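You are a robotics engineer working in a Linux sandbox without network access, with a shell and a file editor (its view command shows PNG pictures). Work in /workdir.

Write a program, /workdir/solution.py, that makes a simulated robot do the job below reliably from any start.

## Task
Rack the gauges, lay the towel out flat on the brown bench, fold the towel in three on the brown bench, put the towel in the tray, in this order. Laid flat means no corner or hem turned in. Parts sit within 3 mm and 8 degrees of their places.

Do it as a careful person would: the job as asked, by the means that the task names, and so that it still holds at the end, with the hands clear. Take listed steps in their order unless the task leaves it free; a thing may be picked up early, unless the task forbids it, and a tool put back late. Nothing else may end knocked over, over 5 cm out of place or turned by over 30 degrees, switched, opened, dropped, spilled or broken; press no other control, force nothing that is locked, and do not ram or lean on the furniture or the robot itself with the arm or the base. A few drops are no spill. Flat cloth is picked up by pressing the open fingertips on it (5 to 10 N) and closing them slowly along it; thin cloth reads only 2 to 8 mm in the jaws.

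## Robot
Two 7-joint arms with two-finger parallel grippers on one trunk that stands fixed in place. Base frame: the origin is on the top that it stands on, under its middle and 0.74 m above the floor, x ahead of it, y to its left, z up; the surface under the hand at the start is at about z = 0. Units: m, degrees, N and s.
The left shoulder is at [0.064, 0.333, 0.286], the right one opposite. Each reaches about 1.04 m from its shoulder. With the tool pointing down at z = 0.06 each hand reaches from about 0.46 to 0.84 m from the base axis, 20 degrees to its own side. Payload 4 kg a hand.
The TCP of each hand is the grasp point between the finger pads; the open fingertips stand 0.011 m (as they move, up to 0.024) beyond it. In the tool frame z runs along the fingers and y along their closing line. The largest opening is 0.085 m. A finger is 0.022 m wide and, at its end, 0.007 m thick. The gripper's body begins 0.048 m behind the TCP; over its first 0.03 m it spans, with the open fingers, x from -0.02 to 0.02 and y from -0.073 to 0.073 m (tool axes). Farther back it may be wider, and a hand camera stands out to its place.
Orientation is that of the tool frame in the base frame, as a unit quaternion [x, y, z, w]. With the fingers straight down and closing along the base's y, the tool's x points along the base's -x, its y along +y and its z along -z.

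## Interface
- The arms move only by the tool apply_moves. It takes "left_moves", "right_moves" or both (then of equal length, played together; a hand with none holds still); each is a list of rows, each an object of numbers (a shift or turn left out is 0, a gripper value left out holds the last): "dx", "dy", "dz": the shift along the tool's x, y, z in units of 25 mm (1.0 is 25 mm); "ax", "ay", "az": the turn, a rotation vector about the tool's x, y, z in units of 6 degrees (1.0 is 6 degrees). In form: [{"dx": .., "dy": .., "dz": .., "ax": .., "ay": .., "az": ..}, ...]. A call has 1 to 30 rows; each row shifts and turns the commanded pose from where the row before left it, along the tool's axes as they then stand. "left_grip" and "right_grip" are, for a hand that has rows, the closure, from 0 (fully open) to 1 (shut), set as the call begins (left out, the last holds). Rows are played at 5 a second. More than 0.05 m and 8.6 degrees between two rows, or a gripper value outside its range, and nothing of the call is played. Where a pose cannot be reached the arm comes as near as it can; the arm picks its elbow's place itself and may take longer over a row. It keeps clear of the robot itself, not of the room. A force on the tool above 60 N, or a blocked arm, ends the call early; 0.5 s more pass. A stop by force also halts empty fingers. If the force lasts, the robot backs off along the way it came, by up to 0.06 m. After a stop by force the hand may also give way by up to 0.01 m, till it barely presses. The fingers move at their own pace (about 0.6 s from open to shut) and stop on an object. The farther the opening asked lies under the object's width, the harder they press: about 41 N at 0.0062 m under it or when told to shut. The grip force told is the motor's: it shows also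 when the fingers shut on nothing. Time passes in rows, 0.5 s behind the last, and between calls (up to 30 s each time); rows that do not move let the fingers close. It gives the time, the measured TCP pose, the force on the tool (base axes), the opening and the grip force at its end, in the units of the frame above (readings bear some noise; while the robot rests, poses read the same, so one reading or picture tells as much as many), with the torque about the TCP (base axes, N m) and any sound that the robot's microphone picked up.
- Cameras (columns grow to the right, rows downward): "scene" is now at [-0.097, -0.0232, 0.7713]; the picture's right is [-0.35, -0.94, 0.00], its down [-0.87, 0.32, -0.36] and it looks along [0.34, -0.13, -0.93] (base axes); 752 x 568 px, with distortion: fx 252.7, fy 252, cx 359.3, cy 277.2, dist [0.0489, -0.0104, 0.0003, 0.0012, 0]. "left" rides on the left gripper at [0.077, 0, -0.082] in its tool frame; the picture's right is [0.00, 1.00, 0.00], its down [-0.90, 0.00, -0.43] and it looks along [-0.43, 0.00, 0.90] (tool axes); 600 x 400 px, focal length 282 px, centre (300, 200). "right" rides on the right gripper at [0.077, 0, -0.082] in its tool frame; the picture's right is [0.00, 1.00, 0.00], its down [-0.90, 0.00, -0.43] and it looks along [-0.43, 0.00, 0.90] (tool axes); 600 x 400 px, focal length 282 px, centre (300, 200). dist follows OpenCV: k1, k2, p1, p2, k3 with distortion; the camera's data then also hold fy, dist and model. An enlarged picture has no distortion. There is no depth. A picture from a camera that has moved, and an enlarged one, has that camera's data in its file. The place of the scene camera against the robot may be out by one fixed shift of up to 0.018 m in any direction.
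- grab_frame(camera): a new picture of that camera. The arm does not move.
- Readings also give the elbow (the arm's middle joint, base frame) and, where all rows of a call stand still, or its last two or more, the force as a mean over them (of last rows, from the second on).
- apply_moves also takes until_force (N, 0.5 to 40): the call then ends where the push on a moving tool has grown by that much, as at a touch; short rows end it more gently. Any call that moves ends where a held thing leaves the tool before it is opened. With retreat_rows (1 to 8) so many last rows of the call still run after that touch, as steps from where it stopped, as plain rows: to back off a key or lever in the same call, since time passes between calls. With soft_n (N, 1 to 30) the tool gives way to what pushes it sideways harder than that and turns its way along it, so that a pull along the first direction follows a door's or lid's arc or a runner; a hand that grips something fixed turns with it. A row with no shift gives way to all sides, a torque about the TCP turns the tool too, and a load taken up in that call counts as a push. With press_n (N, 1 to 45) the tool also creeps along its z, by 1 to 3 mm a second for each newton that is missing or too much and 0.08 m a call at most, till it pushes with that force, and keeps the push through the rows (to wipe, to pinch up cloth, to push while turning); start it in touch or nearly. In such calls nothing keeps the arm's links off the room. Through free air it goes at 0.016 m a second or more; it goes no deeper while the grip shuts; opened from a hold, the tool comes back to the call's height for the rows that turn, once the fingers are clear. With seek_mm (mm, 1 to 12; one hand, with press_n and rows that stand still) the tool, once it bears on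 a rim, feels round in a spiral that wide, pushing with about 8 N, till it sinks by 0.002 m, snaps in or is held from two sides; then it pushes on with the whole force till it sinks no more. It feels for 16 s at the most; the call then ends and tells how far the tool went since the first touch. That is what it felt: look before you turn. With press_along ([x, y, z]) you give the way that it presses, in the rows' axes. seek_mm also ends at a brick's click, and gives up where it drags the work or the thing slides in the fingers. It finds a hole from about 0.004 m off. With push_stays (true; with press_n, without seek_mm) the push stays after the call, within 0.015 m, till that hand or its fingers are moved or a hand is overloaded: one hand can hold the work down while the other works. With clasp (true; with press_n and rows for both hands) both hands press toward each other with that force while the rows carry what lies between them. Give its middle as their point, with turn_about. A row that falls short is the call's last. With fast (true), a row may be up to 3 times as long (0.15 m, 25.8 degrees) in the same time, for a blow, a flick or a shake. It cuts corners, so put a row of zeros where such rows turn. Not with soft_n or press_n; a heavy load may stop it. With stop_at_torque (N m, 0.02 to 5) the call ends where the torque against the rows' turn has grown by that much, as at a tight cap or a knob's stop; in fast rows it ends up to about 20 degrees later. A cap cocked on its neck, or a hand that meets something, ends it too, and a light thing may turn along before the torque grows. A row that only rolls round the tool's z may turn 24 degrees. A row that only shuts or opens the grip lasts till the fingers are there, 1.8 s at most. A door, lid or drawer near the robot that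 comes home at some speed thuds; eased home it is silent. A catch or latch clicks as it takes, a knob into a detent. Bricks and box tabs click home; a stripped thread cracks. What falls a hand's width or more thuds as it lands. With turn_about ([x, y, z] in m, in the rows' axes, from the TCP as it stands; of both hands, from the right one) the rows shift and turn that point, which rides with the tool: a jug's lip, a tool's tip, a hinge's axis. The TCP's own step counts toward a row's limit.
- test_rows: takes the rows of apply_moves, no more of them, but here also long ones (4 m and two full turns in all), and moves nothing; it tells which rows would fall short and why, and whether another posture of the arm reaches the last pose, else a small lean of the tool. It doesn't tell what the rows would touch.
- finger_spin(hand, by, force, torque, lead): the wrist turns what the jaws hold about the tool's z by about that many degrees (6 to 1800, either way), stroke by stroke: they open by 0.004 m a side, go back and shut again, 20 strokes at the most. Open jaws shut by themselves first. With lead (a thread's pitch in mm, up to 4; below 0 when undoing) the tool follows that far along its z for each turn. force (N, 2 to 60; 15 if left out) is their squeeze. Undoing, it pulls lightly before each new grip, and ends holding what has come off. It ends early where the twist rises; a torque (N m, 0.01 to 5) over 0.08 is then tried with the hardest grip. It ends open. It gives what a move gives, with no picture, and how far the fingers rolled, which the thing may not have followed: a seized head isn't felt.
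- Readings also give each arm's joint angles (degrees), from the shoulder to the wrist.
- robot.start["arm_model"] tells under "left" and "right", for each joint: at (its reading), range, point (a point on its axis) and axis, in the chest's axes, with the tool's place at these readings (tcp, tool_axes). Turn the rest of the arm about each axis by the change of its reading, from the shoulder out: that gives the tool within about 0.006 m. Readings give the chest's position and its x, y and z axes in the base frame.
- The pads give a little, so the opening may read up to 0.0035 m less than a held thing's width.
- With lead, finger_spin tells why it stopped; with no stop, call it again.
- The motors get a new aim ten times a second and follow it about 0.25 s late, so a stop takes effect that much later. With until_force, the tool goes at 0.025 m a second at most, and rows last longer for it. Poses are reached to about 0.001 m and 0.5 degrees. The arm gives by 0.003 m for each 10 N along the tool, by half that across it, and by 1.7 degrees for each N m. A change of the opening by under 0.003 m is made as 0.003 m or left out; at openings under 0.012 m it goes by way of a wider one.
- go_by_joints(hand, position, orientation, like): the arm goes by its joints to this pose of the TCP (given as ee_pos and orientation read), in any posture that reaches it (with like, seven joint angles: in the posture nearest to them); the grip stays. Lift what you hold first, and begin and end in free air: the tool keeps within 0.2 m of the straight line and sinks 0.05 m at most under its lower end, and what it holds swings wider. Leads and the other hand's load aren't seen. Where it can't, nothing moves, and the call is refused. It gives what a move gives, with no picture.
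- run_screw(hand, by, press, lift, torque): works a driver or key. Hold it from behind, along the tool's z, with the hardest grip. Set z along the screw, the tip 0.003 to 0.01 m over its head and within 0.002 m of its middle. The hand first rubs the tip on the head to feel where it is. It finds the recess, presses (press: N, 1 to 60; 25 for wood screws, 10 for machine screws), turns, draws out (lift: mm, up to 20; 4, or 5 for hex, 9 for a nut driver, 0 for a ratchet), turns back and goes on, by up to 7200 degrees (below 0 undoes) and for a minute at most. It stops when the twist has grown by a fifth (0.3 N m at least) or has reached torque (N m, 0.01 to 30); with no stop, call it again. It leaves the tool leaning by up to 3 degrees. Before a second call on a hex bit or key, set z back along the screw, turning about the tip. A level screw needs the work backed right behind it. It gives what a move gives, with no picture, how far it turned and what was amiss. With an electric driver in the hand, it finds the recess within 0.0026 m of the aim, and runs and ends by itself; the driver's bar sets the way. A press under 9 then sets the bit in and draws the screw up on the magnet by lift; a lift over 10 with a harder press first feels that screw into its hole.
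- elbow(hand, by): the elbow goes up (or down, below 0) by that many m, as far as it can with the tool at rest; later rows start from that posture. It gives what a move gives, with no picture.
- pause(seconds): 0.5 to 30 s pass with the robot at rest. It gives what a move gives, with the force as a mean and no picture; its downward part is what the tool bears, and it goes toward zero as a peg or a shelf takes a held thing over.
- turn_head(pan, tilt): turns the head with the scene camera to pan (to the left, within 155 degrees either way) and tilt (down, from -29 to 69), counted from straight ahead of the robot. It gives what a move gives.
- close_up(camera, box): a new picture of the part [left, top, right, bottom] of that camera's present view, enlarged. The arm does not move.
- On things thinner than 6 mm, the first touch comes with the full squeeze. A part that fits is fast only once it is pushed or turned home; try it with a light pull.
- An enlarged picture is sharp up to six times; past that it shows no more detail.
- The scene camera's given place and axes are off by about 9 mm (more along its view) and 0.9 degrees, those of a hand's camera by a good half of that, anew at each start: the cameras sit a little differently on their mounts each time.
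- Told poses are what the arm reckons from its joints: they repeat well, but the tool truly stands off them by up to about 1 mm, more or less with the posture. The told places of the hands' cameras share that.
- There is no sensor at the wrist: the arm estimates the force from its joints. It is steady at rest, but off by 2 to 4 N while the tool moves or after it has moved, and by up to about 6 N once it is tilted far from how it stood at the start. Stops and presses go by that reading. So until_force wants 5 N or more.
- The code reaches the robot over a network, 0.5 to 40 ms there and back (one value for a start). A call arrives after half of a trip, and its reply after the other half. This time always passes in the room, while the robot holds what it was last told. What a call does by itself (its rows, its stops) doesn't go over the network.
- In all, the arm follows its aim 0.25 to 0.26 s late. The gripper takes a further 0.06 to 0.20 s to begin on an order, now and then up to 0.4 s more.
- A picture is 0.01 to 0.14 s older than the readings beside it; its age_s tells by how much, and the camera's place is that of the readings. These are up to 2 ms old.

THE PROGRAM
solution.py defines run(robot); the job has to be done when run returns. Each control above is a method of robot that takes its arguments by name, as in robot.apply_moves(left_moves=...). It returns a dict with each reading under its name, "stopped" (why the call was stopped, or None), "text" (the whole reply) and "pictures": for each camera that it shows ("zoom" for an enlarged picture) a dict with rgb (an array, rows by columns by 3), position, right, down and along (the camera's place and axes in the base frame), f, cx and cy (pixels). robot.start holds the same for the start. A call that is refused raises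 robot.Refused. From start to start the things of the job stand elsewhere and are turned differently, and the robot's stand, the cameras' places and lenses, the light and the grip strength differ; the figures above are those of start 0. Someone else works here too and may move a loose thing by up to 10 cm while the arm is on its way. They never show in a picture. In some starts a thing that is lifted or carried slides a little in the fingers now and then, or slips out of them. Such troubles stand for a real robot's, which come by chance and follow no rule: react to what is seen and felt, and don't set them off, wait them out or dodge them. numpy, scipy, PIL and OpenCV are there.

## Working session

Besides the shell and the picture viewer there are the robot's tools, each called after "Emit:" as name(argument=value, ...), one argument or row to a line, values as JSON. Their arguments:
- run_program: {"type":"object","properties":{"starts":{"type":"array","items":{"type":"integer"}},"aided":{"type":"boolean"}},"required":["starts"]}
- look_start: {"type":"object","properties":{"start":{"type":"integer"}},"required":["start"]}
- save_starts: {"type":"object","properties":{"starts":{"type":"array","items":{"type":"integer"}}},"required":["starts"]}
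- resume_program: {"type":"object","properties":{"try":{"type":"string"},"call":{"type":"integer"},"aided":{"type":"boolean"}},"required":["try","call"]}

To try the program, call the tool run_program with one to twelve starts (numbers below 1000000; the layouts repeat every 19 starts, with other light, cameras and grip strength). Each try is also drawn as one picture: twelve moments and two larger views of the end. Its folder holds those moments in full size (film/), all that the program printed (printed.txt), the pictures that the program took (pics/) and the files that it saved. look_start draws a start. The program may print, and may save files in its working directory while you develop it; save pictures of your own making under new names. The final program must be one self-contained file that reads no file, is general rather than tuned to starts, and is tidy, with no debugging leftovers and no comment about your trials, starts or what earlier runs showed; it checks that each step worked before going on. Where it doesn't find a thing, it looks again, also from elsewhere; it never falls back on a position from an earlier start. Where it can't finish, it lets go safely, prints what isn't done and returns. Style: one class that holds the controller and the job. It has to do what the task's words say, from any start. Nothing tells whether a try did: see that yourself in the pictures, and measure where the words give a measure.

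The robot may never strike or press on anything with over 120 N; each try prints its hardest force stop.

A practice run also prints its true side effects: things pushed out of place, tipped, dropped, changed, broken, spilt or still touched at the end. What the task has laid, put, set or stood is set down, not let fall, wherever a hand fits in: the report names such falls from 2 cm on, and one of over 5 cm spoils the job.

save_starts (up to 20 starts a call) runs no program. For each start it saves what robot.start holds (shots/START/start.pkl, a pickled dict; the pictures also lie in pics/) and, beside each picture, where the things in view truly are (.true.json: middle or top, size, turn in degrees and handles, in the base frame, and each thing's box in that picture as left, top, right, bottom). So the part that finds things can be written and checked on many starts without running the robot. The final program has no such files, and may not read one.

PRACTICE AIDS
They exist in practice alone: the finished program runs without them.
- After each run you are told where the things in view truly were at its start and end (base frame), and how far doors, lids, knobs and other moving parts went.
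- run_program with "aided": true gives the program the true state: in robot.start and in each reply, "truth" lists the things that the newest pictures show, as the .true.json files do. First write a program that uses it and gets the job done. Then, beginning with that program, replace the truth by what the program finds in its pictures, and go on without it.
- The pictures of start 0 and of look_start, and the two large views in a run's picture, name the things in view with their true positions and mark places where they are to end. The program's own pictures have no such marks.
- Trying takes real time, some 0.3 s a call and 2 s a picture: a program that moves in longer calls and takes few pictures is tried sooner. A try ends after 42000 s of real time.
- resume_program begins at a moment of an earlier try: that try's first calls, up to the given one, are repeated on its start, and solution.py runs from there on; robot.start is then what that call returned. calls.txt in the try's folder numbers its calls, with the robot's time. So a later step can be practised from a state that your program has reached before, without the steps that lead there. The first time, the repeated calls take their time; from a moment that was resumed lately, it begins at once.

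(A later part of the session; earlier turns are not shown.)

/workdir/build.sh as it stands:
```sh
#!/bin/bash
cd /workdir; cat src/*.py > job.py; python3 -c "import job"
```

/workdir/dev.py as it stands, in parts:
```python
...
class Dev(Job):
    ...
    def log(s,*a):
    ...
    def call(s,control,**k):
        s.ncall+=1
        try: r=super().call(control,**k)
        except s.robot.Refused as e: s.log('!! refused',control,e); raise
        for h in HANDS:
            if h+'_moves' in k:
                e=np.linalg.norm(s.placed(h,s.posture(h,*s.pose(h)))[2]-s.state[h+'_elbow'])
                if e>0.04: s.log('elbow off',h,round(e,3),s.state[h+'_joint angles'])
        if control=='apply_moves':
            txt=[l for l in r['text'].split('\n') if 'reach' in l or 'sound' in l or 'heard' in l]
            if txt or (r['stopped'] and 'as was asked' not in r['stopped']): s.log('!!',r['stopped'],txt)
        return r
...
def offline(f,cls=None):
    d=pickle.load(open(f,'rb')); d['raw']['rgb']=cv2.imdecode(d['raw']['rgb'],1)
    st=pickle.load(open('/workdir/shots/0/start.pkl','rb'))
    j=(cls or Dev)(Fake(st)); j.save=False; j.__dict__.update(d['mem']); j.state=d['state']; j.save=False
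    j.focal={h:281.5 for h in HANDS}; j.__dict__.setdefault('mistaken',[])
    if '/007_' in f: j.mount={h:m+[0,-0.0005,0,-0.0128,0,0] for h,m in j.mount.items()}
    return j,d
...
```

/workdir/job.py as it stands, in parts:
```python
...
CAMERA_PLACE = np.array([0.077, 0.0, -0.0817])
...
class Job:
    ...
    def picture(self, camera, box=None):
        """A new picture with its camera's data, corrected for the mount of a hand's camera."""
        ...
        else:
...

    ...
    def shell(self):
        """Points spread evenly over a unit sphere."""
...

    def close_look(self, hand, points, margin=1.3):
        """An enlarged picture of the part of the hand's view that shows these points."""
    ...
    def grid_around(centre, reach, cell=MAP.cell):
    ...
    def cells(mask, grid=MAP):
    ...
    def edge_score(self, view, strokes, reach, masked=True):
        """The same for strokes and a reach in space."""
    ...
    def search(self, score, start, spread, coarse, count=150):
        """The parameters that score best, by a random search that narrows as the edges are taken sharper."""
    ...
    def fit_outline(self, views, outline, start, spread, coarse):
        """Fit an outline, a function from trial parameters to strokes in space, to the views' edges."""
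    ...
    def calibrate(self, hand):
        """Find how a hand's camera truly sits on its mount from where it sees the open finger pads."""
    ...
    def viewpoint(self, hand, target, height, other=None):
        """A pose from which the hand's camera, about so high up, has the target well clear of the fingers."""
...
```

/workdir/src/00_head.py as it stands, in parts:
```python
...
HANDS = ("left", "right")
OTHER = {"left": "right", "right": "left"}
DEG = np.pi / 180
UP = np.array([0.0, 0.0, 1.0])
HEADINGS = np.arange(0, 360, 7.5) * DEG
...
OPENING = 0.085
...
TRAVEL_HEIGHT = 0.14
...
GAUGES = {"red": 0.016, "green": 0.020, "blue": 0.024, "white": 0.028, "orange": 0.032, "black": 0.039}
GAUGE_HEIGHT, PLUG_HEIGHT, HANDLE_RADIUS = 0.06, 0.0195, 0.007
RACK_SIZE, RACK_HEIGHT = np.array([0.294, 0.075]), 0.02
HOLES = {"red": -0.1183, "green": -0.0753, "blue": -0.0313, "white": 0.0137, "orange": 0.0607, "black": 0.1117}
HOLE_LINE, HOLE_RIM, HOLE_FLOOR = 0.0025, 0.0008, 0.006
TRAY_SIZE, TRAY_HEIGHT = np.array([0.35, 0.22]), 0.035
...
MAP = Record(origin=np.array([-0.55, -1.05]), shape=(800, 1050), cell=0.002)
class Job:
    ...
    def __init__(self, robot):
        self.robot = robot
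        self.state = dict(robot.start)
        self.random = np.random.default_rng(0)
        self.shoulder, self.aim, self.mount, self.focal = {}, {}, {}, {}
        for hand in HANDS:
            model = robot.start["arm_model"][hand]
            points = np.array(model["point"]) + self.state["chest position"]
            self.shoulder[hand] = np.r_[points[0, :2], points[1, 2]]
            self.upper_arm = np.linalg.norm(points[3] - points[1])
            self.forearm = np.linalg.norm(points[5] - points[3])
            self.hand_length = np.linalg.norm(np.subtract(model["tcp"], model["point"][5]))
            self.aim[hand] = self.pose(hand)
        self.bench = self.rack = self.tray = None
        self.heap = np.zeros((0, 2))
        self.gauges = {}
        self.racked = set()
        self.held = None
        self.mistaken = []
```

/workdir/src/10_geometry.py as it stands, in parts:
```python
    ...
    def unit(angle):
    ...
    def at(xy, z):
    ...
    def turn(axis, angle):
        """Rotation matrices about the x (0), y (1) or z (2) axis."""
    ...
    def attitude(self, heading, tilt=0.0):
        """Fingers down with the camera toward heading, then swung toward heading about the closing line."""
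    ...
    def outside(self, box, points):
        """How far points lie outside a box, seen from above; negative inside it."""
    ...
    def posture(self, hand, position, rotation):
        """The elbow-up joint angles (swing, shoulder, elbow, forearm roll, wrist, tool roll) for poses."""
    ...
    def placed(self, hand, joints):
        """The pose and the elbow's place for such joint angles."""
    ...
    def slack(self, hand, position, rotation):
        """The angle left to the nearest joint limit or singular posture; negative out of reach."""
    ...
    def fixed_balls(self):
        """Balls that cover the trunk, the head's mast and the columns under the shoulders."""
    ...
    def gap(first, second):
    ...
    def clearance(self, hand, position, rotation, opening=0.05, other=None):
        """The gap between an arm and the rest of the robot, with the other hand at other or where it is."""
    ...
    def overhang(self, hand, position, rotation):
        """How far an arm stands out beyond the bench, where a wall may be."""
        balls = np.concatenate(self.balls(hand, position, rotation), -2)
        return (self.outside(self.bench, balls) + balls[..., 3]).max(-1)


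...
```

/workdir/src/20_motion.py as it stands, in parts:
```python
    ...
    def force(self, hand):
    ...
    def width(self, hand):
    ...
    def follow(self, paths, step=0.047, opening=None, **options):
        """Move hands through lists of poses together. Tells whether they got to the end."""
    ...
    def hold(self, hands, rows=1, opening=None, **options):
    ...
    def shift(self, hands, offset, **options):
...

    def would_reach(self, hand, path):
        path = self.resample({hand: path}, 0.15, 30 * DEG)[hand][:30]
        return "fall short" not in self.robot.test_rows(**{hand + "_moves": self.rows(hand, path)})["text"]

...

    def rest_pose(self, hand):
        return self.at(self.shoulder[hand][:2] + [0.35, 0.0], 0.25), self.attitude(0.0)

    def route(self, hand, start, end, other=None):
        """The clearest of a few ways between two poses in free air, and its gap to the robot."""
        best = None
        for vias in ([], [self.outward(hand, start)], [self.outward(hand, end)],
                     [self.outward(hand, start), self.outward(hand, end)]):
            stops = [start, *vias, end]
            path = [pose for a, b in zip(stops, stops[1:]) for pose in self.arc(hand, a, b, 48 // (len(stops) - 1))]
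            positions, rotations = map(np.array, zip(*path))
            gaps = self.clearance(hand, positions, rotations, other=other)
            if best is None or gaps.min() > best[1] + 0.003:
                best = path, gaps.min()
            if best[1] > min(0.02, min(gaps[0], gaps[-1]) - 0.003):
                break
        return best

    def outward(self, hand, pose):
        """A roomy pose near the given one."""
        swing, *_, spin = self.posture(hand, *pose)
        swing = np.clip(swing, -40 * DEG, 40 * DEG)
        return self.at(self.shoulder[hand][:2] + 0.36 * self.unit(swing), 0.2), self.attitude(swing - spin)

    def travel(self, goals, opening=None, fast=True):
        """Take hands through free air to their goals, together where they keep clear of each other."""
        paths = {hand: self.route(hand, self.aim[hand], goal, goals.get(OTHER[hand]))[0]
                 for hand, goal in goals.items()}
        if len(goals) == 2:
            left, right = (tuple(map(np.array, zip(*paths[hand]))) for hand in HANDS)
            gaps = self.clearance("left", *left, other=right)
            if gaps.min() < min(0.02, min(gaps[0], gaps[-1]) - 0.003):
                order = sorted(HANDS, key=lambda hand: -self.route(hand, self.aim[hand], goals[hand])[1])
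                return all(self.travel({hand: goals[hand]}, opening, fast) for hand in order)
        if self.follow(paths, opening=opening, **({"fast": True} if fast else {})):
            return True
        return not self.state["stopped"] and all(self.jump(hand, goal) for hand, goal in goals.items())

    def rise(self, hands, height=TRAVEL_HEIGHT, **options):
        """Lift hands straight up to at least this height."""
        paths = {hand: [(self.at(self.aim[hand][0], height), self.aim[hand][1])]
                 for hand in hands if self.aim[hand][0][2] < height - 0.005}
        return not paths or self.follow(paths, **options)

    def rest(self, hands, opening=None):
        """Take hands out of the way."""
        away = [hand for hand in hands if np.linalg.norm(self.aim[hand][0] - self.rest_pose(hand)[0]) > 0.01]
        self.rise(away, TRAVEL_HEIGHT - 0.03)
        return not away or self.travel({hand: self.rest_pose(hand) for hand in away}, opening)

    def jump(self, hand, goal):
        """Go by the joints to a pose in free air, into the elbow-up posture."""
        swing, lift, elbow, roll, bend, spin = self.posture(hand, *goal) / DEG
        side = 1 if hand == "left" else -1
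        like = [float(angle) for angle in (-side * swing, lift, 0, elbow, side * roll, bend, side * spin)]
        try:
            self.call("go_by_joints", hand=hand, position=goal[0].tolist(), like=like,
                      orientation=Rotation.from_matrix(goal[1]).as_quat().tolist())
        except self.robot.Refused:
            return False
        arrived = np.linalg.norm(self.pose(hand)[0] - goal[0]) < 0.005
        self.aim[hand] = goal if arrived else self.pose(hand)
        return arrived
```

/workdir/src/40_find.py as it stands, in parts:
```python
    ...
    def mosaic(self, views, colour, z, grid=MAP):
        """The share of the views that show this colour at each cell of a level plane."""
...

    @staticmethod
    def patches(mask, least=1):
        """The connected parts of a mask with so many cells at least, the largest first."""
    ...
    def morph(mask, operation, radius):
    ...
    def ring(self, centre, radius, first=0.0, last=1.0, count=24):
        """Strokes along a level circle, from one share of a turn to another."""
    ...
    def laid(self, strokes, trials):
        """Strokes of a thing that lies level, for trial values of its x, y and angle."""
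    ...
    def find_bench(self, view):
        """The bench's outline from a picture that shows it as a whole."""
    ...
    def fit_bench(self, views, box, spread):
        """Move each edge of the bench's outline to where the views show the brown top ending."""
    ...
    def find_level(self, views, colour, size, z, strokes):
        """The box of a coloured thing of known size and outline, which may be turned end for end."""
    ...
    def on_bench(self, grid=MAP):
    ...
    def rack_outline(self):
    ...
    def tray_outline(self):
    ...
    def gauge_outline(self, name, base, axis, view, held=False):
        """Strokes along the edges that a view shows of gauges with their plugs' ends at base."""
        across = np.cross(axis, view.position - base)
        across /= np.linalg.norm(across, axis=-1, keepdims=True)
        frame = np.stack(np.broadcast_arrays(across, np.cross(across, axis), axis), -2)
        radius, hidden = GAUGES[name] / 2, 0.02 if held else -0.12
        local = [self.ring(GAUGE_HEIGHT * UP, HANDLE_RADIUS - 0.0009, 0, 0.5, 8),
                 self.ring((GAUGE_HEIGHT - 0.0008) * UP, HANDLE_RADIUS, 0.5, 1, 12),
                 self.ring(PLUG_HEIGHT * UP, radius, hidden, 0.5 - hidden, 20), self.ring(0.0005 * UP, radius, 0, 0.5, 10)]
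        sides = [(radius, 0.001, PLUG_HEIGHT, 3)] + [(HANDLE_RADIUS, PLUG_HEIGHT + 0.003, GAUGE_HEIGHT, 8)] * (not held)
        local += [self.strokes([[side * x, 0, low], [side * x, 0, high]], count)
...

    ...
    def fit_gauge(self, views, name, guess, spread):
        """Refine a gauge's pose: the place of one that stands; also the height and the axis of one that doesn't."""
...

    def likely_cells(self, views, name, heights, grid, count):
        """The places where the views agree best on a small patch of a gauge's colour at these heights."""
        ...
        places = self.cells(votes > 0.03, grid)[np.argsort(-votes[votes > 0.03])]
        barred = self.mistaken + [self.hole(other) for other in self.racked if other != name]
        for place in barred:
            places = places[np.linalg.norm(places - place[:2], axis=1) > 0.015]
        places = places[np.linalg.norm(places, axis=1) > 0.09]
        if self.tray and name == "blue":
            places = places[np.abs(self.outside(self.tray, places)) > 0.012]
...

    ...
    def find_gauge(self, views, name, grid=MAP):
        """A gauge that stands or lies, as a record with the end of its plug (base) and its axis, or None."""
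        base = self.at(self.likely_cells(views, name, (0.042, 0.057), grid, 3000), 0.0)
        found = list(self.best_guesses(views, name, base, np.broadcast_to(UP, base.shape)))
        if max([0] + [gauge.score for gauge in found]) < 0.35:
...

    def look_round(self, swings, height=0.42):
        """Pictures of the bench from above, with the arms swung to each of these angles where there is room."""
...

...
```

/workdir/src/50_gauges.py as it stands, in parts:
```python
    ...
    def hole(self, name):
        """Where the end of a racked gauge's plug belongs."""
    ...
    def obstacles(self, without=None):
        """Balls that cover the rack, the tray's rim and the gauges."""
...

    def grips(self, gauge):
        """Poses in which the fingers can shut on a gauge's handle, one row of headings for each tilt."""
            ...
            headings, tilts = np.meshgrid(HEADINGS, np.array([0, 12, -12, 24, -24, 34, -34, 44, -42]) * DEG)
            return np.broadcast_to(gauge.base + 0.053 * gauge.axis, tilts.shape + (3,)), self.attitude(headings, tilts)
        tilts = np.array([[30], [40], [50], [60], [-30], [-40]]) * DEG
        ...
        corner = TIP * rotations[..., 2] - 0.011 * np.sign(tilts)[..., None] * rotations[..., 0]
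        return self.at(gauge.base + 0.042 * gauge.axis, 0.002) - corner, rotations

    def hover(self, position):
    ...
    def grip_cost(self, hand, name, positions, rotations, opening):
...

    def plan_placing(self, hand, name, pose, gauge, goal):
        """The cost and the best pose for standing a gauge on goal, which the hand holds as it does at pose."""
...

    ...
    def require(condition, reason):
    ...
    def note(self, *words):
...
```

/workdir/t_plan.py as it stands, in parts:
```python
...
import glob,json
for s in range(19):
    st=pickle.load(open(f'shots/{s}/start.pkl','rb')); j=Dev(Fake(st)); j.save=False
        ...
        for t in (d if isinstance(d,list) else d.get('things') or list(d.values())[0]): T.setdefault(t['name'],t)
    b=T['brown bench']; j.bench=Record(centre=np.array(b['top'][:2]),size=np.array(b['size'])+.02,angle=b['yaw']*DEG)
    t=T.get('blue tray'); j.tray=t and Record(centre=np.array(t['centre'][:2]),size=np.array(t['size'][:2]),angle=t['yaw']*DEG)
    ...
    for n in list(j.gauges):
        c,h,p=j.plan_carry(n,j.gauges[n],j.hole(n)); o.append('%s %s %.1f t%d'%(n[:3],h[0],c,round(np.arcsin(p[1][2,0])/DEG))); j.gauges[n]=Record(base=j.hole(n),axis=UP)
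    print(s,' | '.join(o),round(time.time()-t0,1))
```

View /workdir/v/sheet2.png

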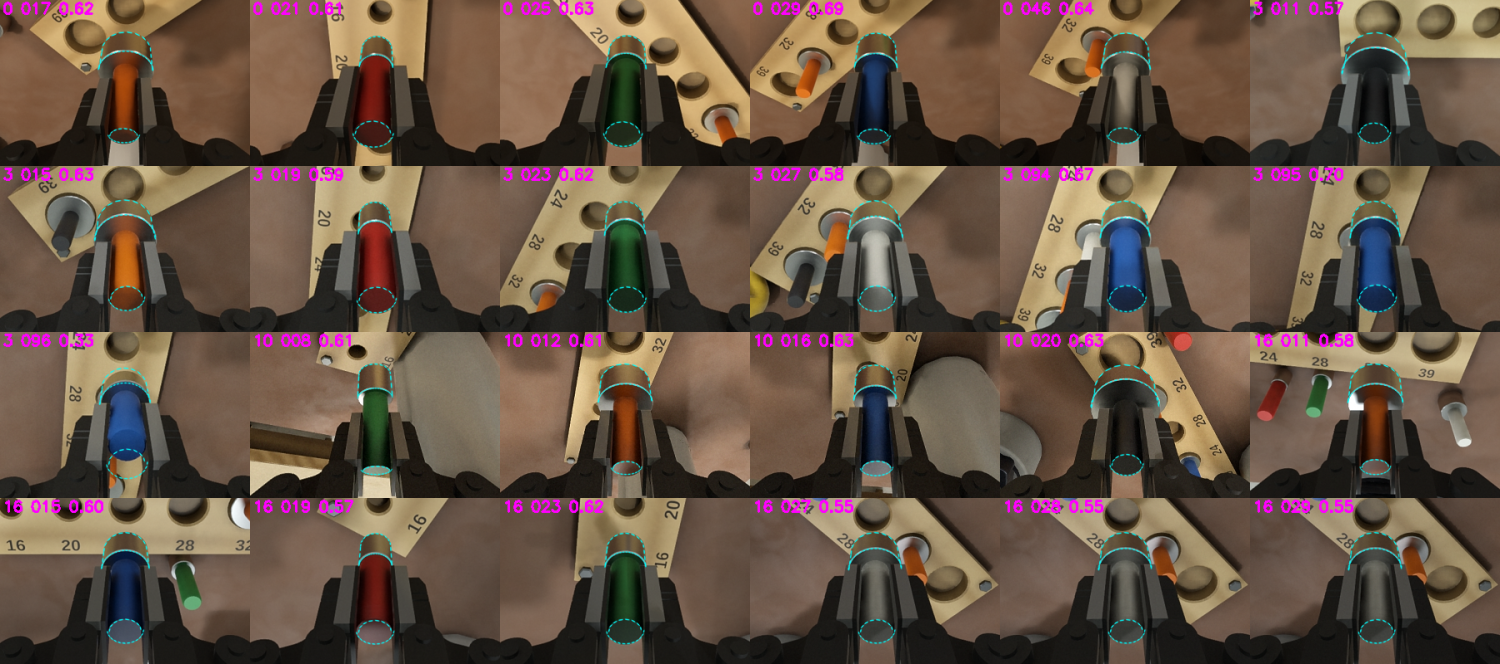

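```bash
cd /workdir && python3 - <<'E'
s=open('src/20_motion.py').read()
a=s.index('    def would_reach'); b=s.index('    def rise(')
s=s[:a]+'''    def rest_pose(self, hand):
        return self.at(self.shoulder[hand][:2] + [0.35, 0.0], 0.25), self.attitude(0.0)

    def route(self, hand, start, end, other=None):
        """A way by the joints between two poses in free air: its stops, and how much nearer than wanted it gets to harm."""
        first, last = self.posture(hand, *start), self.posture(hand, *end)
        share = np.linspace(0, 1, 12)[:, None]
        for count, spread in ((1, 0.0), (80, 0.15), (240, 0.4)):
            vias = (first + last) / 2 + spread * self.random.standard_normal((count, 1, 6))
            positions, rotations, _ = self.placed(hand, np.concatenate([first + (vias - first) * share,
                                                                        vias + (last - vias) * share], 1))
            margins = np.array([self.clearance(hand, positions, rotations, other=other) - 0.02,
                                0.02 - self.overhang(hand, positions, rotations),
                                positions[..., 2] - min(start[0][2], end[0][2], 0.2) + 0.01,
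                                0.1 * self.slack(hand, positions, rotations)])
            wanted = np.minimum(0, margins[..., [0, -1]].min(-1)) - 0.003
            lack = np.maximum(0, wanted - margins.min(-1)).max(0)
            best = (lack + 0.002 * np.linalg.norm(vias[:, 0] - (first + last) / 2, axis=-1)).argmin()
            if lack[best] == 0:
                break
        return [(positions[best, 11], rotations[best, 11])] * (count > 1) + [end], lack[best]

    def travel(self, goals, opening=None):
        """Take hands through free air to their goals, one after the other. Tells whether they got there."""
        goals = dict(goals)
        while goals:
            routes = {hand: self.route(hand, self.aim[hand], goal) for hand, goal in goals.items()}
            hand = max(routes, key=lambda hand: min(0.03, self.clearance(hand, *goals[hand])) - routes[hand][1])
            if routes[hand][1] > 0.015 or not all(self.jump(hand, stop) for stop in routes[hand][0]):
                return False
            if opening is not None and abs(self.width(hand) - opening) > 0.004:
                self.hold([hand], opening=opening)
            del goals[hand]
        return True

'''+s[b:]
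s=s.replace('''        swing, lift, elbow, roll, bend, spin = self.posture(hand, *goal) / DEG
        side''','''        if np.linalg.norm(self.aim[hand][0] - goal[0]) + np.abs(self.aim[hand][1] - goal[1]).max() < 1e-4:
            return True
        swing, lift, elbow, roll, bend, spin = self.posture(hand, *goal) / DEG
        side''')
s=s.replace('''        away = [hand for hand in hands if np.linalg.norm(self.aim[hand][0] - self.rest_pose(hand)[0]) > 0.01]
        self.rise(away, TRAVEL_HEIGHT - 0.03)
        return not away or self.travel({hand: self.rest_pose(hand) for hand in away}, opening)''','''        self.rise(hands)
        return self.travel({hand: self.rest_pose(hand) for hand in hands}, opening)''')
open('src/20_motion.py','w').write(s)
s=open('src/10_geometry.py').read()
s=s.replace('''stands out beyond the bench, where a wall may be."""''','''stands out beyond the space that is known to be free of walls."""''').replace("self.outside(self.bench, balls)","self.outside(self.room, balls)")
open('src/10_geometry.py','w').write(s)
s=open('src/00_head.py').read()
s=s.replace("self.bench = self.rack","self.bench = self.room = self.rack")
s=s.replace("self.mistaken = []","self.misses = []\n        self.visited = [self.aim[hand][0] for hand in HANDS] + [self.rest_pose(hand)[0] for hand in HANDS]")
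open('src/00_head.py','w').write(s)

s=open('src/40_find.py').read()
s=s.replace("self.ring(PLUG_HEIGHT * UP, radius, hidden, 0.5 - hidden, 20), self.ring(0.0005 * UP, radius, 0, 0.5, 10)]","self.ring(PLUG_HEIGHT * UP, radius - 0.0003, hidden, 0.5 - hidden, 20),\n                 self.ring(0.0005 * UP, radius - 0.0003, 0, 0.5, 10)]")
s=s.replace('''        barred = self.mistaken + [self.hole(other) for other in self.racked if other != name]
        for place in barred:
            places = places[np.linalg.norm(places - place[:2], axis=1) > 0.015]
        places = places[np.linalg.norm(places, axis=1) > 0.09]
''','''        for other in self.racked:
            places = places[np.linalg.norm(places - self.hole(other)[:2], axis=1) > 0.02]
        places = places[(np.linalg.norm(places, axis=1) > 0.09) & (self.missed(name, places) < 3)]
''')
s=s.replace('''    def likely_cells(''','''    def missed(self, name, places):
        """How often this gauge has been tried for in vain at these places."""
        tried = np.array([place for other, place in self.misses if other == name]).reshape(-1, 2)
        return (np.linalg.norm(places[..., None, :2] - tried, axis=-1) < 0.025).sum(-1)

    def likely_cells(''')
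s=s.replace('''        base = self.at(self.likely_cells(views, name, (0.042, 0.057), grid, 3000), 0.0)
''','''        places = self.likely_cells(views, name, (0.042, 0.057), grid, 3000)
        base = self.at(places, RACK_HEIGHT * (self.outside(self.rack, places) < 0))
''')
a=s.index('    def look_round')
s=s[:a]+'''    def set_bench(self, bench):
        """Take this outline for the bench. No wall stands at an edge beyond which a hand has been."""
        axes = self.turn(2, bench.angle)[:2, :2]
        local = (np.array(self.visited)[:, :2] - bench.centre) @ axes
        low, high = (bench.size / 2 + 0.2 * ((side * local).max(0) > bench.size / 2 + 0.06) for side in (-1, 1))
        self.bench = bench
        self.room = Record(centre=bench.centre + axes @ (high - low) / 2, angle=bench.angle, size=low + high)

    def look_round(self, hand, swing, height):
        """A picture of the bench from above, with the arm swung to this angle or as far as there is room."""
        for share in (1, 0.7, 0.45):
            goal = self.viewpoint(hand, self.shoulder[hand][:2] + 0.32 * self.unit(share * swing * DEG), height)
            fits = swing == 0 or self.overhang(hand, *goal) < -0.02
            if fits and self.clearance(hand, *goal, OPENING) > 0.01 and self.travel({hand: goal}, OPENING):
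                return [self.picture(hand)]
        return []

    def get_ready(self):
        """Bring the hands round, check their cameras and find the bench."""
        for hand in HANDS * 2:
            if hand not in self.mount and self.jump(hand, self.rest_pose(hand)):
                self.calibrate(hand)
        self.require(len(self.mount) == 2, "a hand can't be brought over the bench")
        for pan in (0, -40, 40):
            self.call("turn_head", pan=pan, tilt=69)
            if bench := self.find_bench(self.picture("scene")):
                return self.set_bench(self.fit_bench([self.picture(hand) for hand in HANDS], bench, 0.025))
        self.require(False, "the bench isn't in sight")

    def survey(self):
        """Find the rack, the tray and the loose gauges, looking from more places while something is missing."""
        views = []
        for swings, height in (((50, -50, 0), 0.42), ((75, 25, -25, -75), 0.36)):
            for hand in HANDS:
                self.rest([OTHER[hand]])
                views += [view for swing in swings for view in self.look_round(hand, swing, height)]
            self.require(views, "the arms can't get to where they see the bench")
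            self.set_bench(self.fit_bench(views, self.bench, 0.02))
            self.rack = self.rack or self.find_level(views, "wood", RACK_SIZE, RACK_HEIGHT, self.rack_outline())
            self.tray = self.find_level(views, "blue", TRAY_SIZE, TRAY_HEIGHT, self.tray_outline()) or self.tray
            yellow = self.morph(self.mosaic(views, "yellow", 0.035) > 0.5, cv2.MORPH_OPEN, 2)
            self.heap = self.cells(yellow & (np.indices(MAP.shape) % 5 == 0).all(0))
            if not self.rack:
                continue
            found = {name: self.find_gauge(views, name) for name in GAUGES if name not in self.racked}
            self.gauges = {name: gauge for name, gauge in {**self.gauges, **found}.items() if gauge}
            if self.tray and all(gauge and gauge.score > 0.3 for gauge in found.values()):
                break
        self.require(self.rack, "the rack isn't in sight")
'''
open('src/40_find.py','w').write(s)

s=open('src/50_gauges.py').read()
s=s.replace("gauge.base + 0.053 * gauge.axis, tilts.shape","gauge.base + (0.056 if self.in_heap(gauge) else 0.05) * gauge.axis,\n                                   tilts.shape")
s=s.replace('''    def grips(''','''    def in_heap(self, gauge):
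        return bool((np.linalg.norm(self.heap - gauge.base[:2], axis=1) < 0.022).any())

    def grips(''')
s=s.replace('''        return self.at(gauge.base + 0.042 * gauge.axis, 0.002) - corner, rotations''','''        middle = gauge.base + 0.04 * gauge.axis
        return self.at(middle, max(0.0015, middle[2] - 0.012)) - corner, rotations''')
a=s.index('    def plan_placing'); b=s.index('    @staticmethod\n    def require')
s=s[:a]+'''    def plan_placing(self, hand, name, pose, gauge, goal, limit=50):
        """The cost and the best pose for standing a gauge on goal, which the hand holds as it does at pose."""
        base, axis = (gauge.base - pose[0]) @ pose[1], gauge.axis @ pose[1]
        tilt = np.arctan2(axis[0], -axis[2])
        rotations = self.attitude(HEADINGS, tilt)
        positions = goal - rotations @ base
        way = np.abs(self.posture(hand, positions, rotations) - self.posture(hand, *pose)).max(-1)
        cost = self.grip_cost(hand, name, positions, rotations, 0.032) + 0.25 * way + 1.5 * abs(tilt)
        for index in np.argsort(cost)[:6]:
            if cost[index] < limit:
                start, end = (self.hover(pose[0]), pose[1]), (self.hover(positions[index]), rotations[index])
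                if (lack := self.route(hand, start, end, self.rest_pose(OTHER[hand]))[1]) < 0.01:
                    return cost[index] + 100 * lack, (positions[index], rotations[index])
        return np.inf, None

    def plan_carry(self, name, gauge, goal):
        """The hand and its best pose for taking a gauge that is to stand on goal, or None."""
        options, (positions, rotations) = [], self.grips(gauge)
        for hand in HANDS:
            cost = self.grip_cost(hand, name, positions, rotations, 0.038)
            cost += 0.15 * np.abs(self.posture(hand, positions, rotations) - self.posture(hand, *self.aim[hand])).max(-1)
            cost += self.missed(name, gauge.base) * self.random.random(cost.shape)
            for side in (rotations[..., 0], rotations[..., 1], -rotations[..., 1]):
                beside = positions + 0.022 * side
                cost += 0.15 * (np.linalg.norm(beside[..., None, :2] - self.heap, axis=-1) < 0.016).sum(-1)
            options += [(cost[row, column], hand, (positions[row, column], rotations[row, column]))
                        for row, column in enumerate(cost.argmin(1))]
        best, limit = None, 50
        for cost, hand, pose in sorted(options, key=lambda option: option[0]):
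            total = cost + self.plan_placing(hand, name, pose, gauge, goal, limit - cost)[0] if cost < limit else np.inf
            if total < limit:
                best, limit = (hand, pose), total
        return best

    def free_spots(self, name):
        """Roomy places on the bench where a gauge may be stood in passing, the best first."""
        places = self.at(self.cells(self.on_bench() & (np.indices(MAP.shape) % 15 == 0).all(0)), 0.0)
        things = np.concatenate([self.obstacles(name), self.fixed_balls(), np.c_[self.heap, 0 * self.heap]])
        room = np.minimum(self.gap(np.c_[places, np.zeros(len(places))][:, None], things), -self.outside(self.bench, places))
        if self.tray:
            room = np.minimum(room, self.outside(self.tray, places))
        reach = np.abs([np.linalg.norm(places[:, :2] - self.shoulder[hand][:2], axis=1) - 0.45 for hand in HANDS]).sum(0)
        return places[np.argsort(reach - 8 * np.minimum(room, 0.06))[:8]]

    def check_gauge(self, hand, name):
        """Look where a gauge is now, first as a whole and then closely."""
        gauge = self.find_gauge([self.picture(hand)], name, self.grid_around(self.gauges[name].base, 0.14))
        if gauge:
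            ends = gauge.base + np.array([[0], [GAUGE_HEIGHT]]) * gauge.axis
            gauge = self.fit_gauge([self.close_look(hand, ends[:, None] + 0.025 * self.shell())], name, gauge, 0.002)
        return gauge if gauge and gauge.score > 0.14 else None

    def holds_gauge(self, hand):
        return abs(self.width(hand) - 2 * HANDLE_RADIUS) < 0.004

    def take_gauge(self, name, hand, pose):
        """Look at a gauge once more, grip it and lift it. Tells whether the hand now holds it."""
        expected, (position, rotation) = self.gauges[name], pose
        self.note("take", name, hand, self.posture(hand, position, rotation) / DEG, np.arcsin(rotation[2, 0]) / DEG)
        self.rest([OTHER[hand]])
        self.rise([hand])
        gauge = self.travel({hand: (self.hover(position), rotation)}, 0.038) and self.check_gauge(hand, name)
        self.note("seen", gauge)
        self.misses.append((name, expected.base[:2]))
        if not gauge:
            del self.gauges[name]
            return False
        self.gauges[name] = gauge
        if np.linalg.norm(gauge.base - expected.base) > 0.015 or gauge.axis @ expected.axis < 0.97:
            return False
        positions, rotations = (array.reshape(-1, *array.shape[2:]) for array in self.grips(gauge))
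        best = (rotations * rotation).sum((1, 2)).argmax()
        position, rotation = positions[best], rotations[best]
        self.follow({hand: [(position + 0.05 * UP, rotation)]})
        self.follow({hand: [(position, rotation)]}, until_force=8)
        if self.pose(hand)[0][2] < position[2] + 0.006:
            self.hold([hand], opening=0.0)
            self.note("gripped", self.width(hand), self.force(hand), self.state[hand + "_grasp_force"])
        if self.holds_gauge(hand):
            self.held = (gauge.base - self.aim[hand][0]) @ rotation, gauge.axis @ rotation
            self.slip_out(hand, name)
        else:
            self.hold([hand], opening=0.038)
        self.rise([hand])
        return self.holds_gauge(hand)

    def slip_out(self, hand, name):
        """Draw a gauge sideways from under the towel, so that it doesn't lift a fold."""
        gauge = self.gauges[name]
        if self.in_heap(gauge):
            ways = 0.035 * self.at(self.unit(HEADINGS), 0.0) + 0.004 * UP
            covered = (np.linalg.norm((gauge.base + ways)[:, None, :2] - self.heap, axis=-1) < 0.03).sum(1)
            plugs = np.c_[gauge.base + ways, np.full(len(ways), GAUGES[name] / 2)][:, None]
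            cost = (0.2 * covered + 50 * (self.gap(plugs, self.obstacles(name)) < 0.005)
                    + self.grip_cost(hand, name, self.aim[hand][0] + ways, np.tile(self.aim[hand][1], (len(ways), 1, 1)), 0.02))
            if cost.min() < 50:
                self.shift([hand], ways[cost.argmin()], step=0.01)

    def in_hand(self, hand):
        position, rotation = self.aim[hand]
        return Record(base=position + rotation @ self.held[0], axis=rotation @ self.held[1])

    def measure_held(self, hand, name, view):
        """Find the gauge between the fingers, where it may have slid or swung. Tells by what angle it has."""
        position, rotation = self.pose(hand)
        middle = self.held[0] + 0.04 * self.held[1]
        start = np.array([middle[0], middle[1], middle[2], np.arctan2(self.held[1][0], -self.held[1][2])])

        def held(trials):
            axis = np.stack([np.sin(trials[:, 3]), 0 * trials[:, 3], -np.cos(trials[:, 3])], -1)
            return trials[:, :3] - 0.04 * axis, axis

        def score(trials, reach):
            base, axis = held(trials)
            outline = self.gauge_outline(name, position + base @ rotation.T, axis @ rotation.T, view, True)
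            return self.edge_score(view, outline, reach, False)

        for scale in (1, 3, 5):
            fit, quality = self.search(score, start, [0.0015 * scale, 0.0007, 0.0025 * scale, 0.05 * scale], 0.0015, 150 * scale)
            if quality > 0.48:
                break
        change = held(fit[None])[0][0] - self.held[0]
        self.note("held", change, fit[3] - start[3], round(quality, 2), scale)
        if quality < 0.42 or (abs(change[0]) < 0.003 and abs(change[2]) < 0.005 and abs(fit[3] - start[3]) < 4 * DEG):
            return 0.0
        self.held = tuple(array[0] * [1, 0, 1] for array in held(fit[None]))
        return abs(fit[3] - start[3])

    def look_past_gauge(self, hand, goal):
        gauge = self.in_hand(hand)
        points = np.array([goal + 0.015 * UP, gauge.base, gauge.base + 0.04 * gauge.axis])
        return self.close_look(hand, points[:, None] + 0.035 * self.shell(), 1.0)

    def sight_hole(self, name, view):
        """Where a gauge's hole is by a picture from right over it."""
        outline = self.rack_outline() - [HOLES[name], HOLE_LINE, 0]
        fit, score = self.fit_outline([view], lambda trials: self.laid(outline, trials),
                                      [*self.hole(name)[:2], self.rack.angle], [0.003, 0.003, 0.01], 0.002)
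        self.note("hole", fit[:2] - self.hole(name)[:2], round(score, 2))
        return self.at(fit, HOLE_FLOOR)

    def stand_gauge(self, hand, name, spot=None):
        """Stand the held gauge in its hole, or on a spot of the bench, and let go. Tells whether it was let go."""
        goal = self.hole(name) if spot is None else spot
        _, pose = self.plan_placing(hand, name, self.aim[hand], self.in_hand(hand), goal)
        if not (pose and self.travel({hand: (self.hover(pose[0]), pose[1])}) and self.holds_gauge(hand)):
            return False
        view, rotation = self.look_past_gauge(hand, goal), pose[1]
        if self.measure_held(hand, name, view) > 2 * DEG:
            return False
        goal = self.sight_hole(name, view) if spot is None else spot
        position = goal - rotation @ self.held[0]
        if self.follow({hand: [(position + 0.07 * UP, rotation), (position + 0.024 * UP, rotation)]}):
            self.follow({hand: [(position - 0.008 * UP, rotation)]}, until_force=10)
        self.note("down", self.pose(hand)[0] - position, self.force(hand), self.state["stopped"])
        if spot is None and self.holds_gauge(hand) and self.in_hand(hand).base[2] > goal[2] + 0.006:
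            self.hold([hand], 2, press_n=9, seek_mm=5, press_along=(-UP @ rotation).tolist())
            self.measure_held(hand, name, self.look_past_gauge(hand, goal))
            self.note("seek", self.pose(hand)[0] - position, self.force(hand), self.state["stopped"])
        down = self.holds_gauge(hand) and self.in_hand(hand).base[2] < goal[2] + 0.006
        if down:
            self.hold([hand], opening=0.032)
            self.gauges[name] = Record(base=goal, axis=UP)
        self.rise([hand])
        return down

    def is_racked(self, name, views):
        gauge = self.fit_gauge(views, name, Record(base=self.hole(name), axis=UP), 0.003)
        self.note("racked?", name, gauge.base - self.hole(name), round(gauge.score, 2))
        return gauge.score > 0.2 and np.linalg.norm(gauge.base - self.hole(name)) < 0.007

    def rack_gauge(self, name):
        """One attempt at taking a gauge to its hole, or to a spot from where that can be done."""
        gauge, spot = self.gauges[name], None
        plan = self.plan_carry(name, gauge, self.hole(name))
        for place in [] if plan else self.free_spots(name):
            if self.plan_carry(name, Record(base=place, axis=UP), self.hole(name)):
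                plan, spot = self.plan_carry(name, gauge, place), place
                break
        if not plan:
            self.misses.append((name, self.gauges.pop(name).base[:2]))
            return
        hand = plan[0]
        if not self.take_gauge(name, *plan):
            return
        for spot in [spot] * 4 + list(self.free_spots(name)):
            if self.stand_gauge(hand, name, spot):
                if spot is not None:
                    return
                if self.is_racked(name, [self.close_look(hand, self.hole(name) + 0.03 * UP + 0.04 * self.shell())]):
                    return self.racked.add(name)
            if not self.holds_gauge(hand):
                self.gauges = {other: self.gauges[other] for other in self.racked}
                return
        self.require(False, f"the {name} gauge can't be stood anywhere")

    def rack_gauges(self):
        """Rack the gauges: first those whose holes are hemmed in by the robot, last those that the towel touches."""
        def rank(name):
            nearest = np.linalg.norm(self.fixed_balls()[:, :3] - self.hole(name), axis=1).min()
            return self.missed(name, self.gauges[name].base), self.in_heap(self.gauges[name]), nearest

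        surveys = 0
        for _ in range(40):
            if loose := set(self.gauges) - self.racked:
                self.rack_gauge(min(sorted(loose), key=rank))
            elif len(self.racked) == len(GAUGES) or surveys == 8:
                break
            else:
                self.survey()
                surveys += 1
        self.require(len(self.racked) == len(GAUGES), "not racked: " + ", ".join(sorted(set(GAUGES) - self.racked)))

'''+s[b:]
open('src/50_gauges.py','w').write(s)
s=open('dev.py').read()
s=s.replace("j.__dict__.setdefault('mistaken',[])","j.__dict__.setdefault('misses',[]); j.room=j.room or j.bench")
s=s.replace("if e>0.04:","if e>0.06:")
s=s.replace("        for h in HANDS:\n            if h+'_moves'","        if control=='go_by_joints' and r['stopped']: s.log('!! joints',r['stopped'])\n        for h in HANDS:\n            if h+'_moves'")
open('dev.py','w').write(s)
s=open('t_plan.py').read()
s=s.replace("j.bench=Record(centre=np.array(b['top'][:2]),size=np.array(b['size'])+.02,angle=b['yaw']*DEG)","j.set_bench(Record(centre=np.array(b['top'][:2]),size=np.array(b['size'])+.02,angle=b['yaw']*DEG))")
s=s.replace("c,h,p=j.plan_carry(n,j.gauges[n],j.hole(n)); o.append('%s %s %.1f t%d'%(n[:3],h[0],c,round(np.arcsin(p[1][2,0])/DEG)))","r=j.plan_carry(n,j.gauges[n],j.hole(n)); o.append('%s %s t%d'%(n[:3],r[0][0],round(np.arcsin(r[1][1][2,0])/DEG)) if r else n+' NONE')")
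s=s.replace("for s in range(19):","for s in (0,1,9,10,16):")
open('t_plan.py','w').write(s)
E
./build.sh; python3 t_plan.py; python3 t_held.py | cut -c1-60 | awk 'NR%2'
```

```text
0 red r t0 | gre r t0 | blu r t-12 | whi r t-12 | ora r t-12 | bla r t-24 0.8
1 red r t-24 | gre r t-24 | blu l t0 | whi l t0 | ora r t-12 | bla l t0 0.7
9 red r t-24 | gre r t0 | blu r t0 | whi r t-12 | ora r t-12 | bla r t-24 0.9
10 red r t-42 | gre l t-24 | blu l t-24 | whi l t12 | ora l t-12 | bla l t0 3.1
16 red r t0 | gre r t0 | blu r t0 | whi l t0 | ora r t12 | bla l t0 0.7
0 017 r ora held d [-0.7 -0.2  1.2] -2.6 0.62 hole [-0.5  0.
0 025 r gre held d [-1.2  0.4  2.1] -1.5 0.65 hole [0.  0.8]
0 046 r whi held d [ 1.1 -0.1 -2.2] 0.2 0.62 hole [-0.1 -0.1
3 015 l ora held d [0.3 0.2 2.8] -0.0 0.61 hole [-1.1  0.3] 
3 023 l gre held d [-4.2  0.6  6.6] -3.1 0.62 hole [-1.3  0.
3 094 l blu held d [1.9 0.2 8.3] -1.6 0.69 hole [-1.3  0.1] 
3 096 l blu held d [0.5 0.6 1.1] 1.2 0.39 hole [-1.3  0.5] 0
10 012 l ora held d [-0.5 -0.5  0.3] -1.1 0.64 hole [-1.6  0
10 020 l bla held d [ 0.8 -0.3  0.4] -0.6 0.64 hole [-2.4  1
16 015 r blu held d [-1.8 -0.6  2.8] -0.7 0.6 hole [0.2 0.3]
16 023 r gre held d [-2.2 -0.4  3.4] -1.8 0.66 hole [-0.6 -0
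16 028 l whi held d [-1.4  0.3  2.6] -1.7 0.56 hole [ 1. -0.
16 033 l bla held d [-1.8  0.2  3.1] -2.1 0.66 hole [ 0.9 -0
```

```bash
cd /workdir && python3 - <<'E'
s=open('src/50_gauges.py').read()
a=s.index('        change = held(fit[None])[0][0]'); b=s.index('        self.held = tuple(')
s=s[:a]+'''        base, axis = held(np.array([start, fit]))
        rays = base[:, None] + np.array([[0], [GAUGE_HEIGHT]]) * axis[:, None] - CAMERA_PLACE
        shifts = np.diff(np.arctan2(rays[..., 0], rays[..., 2]), axis=0) * np.linalg.norm(rays[0], axis=-1)
        self.note("held", base[1] - base[0], shifts, round(fit[3] - start[3], 3), round(quality, 2), scale)
        if quality < 0.42 or np.abs(shifts).max() < 0.0025:
            return 0.0
'''+s[b:]
s=s.replace("self.held = tuple(array[0] * [1, 0, 1] for array in held(fit[None]))","self.held = base[1] * [1, 0, 1], axis[1]")
s=s.replace("self.measure_held(hand, name, view) > 2 * DEG","self.measure_held(hand, name, view) > 3.5 * DEG")
open('src/50_gauges.py','w').write(s)
E
./build.sh; cat > solution.py <<'E'
import sys; sys.path.insert(0,'/workdir')
from dev import *
import traceback
def run(robot):
    j=Dev(robot)
    try:
        j.get_ready(); j.log('ready',j.mount)
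        j.rack_gauges(); j.log('gauges done'); j.rest(HANDS)
        c=j.heap.mean(0)
        for h in HANDS:
            if np.linalg.norm(c-j.shoulder[h][:2])<0.6:
                j.travel({h:j.viewpoint(h,c,0.42)},OPENING); j.picture(h); j.close_look(h,j.at(j.heap,0.03),1.15); j.rest([h])
        j.log('done')
    except Exception: j.log(traceback.format_exc()); print('FAILED')
E
cat > lg.sh <<'E'
#!/bin/bash
# lg.sh run/start [grep -v pattern]
cat /workdir/runs/${1/\//_start}/log.txt | grep -v "${2:-ready}" | sed -e 's/namespace//g; s/np.float..//g; s/array//g; s/stopped in row . (.* hand): the force on the tool changed.*/TOUCH/; s/axis=(\[0., 0., 1.\]), //; s/\(\.[0-9][0-9][0-9]\)[0-9]*/\1/g; s/  */ /g; s/ w[0-9]* / /; s/; the commanded pose.*//' | cut -c1-${W:-170}
E
chmod +x lg.sh
```

```text
(no output)
```

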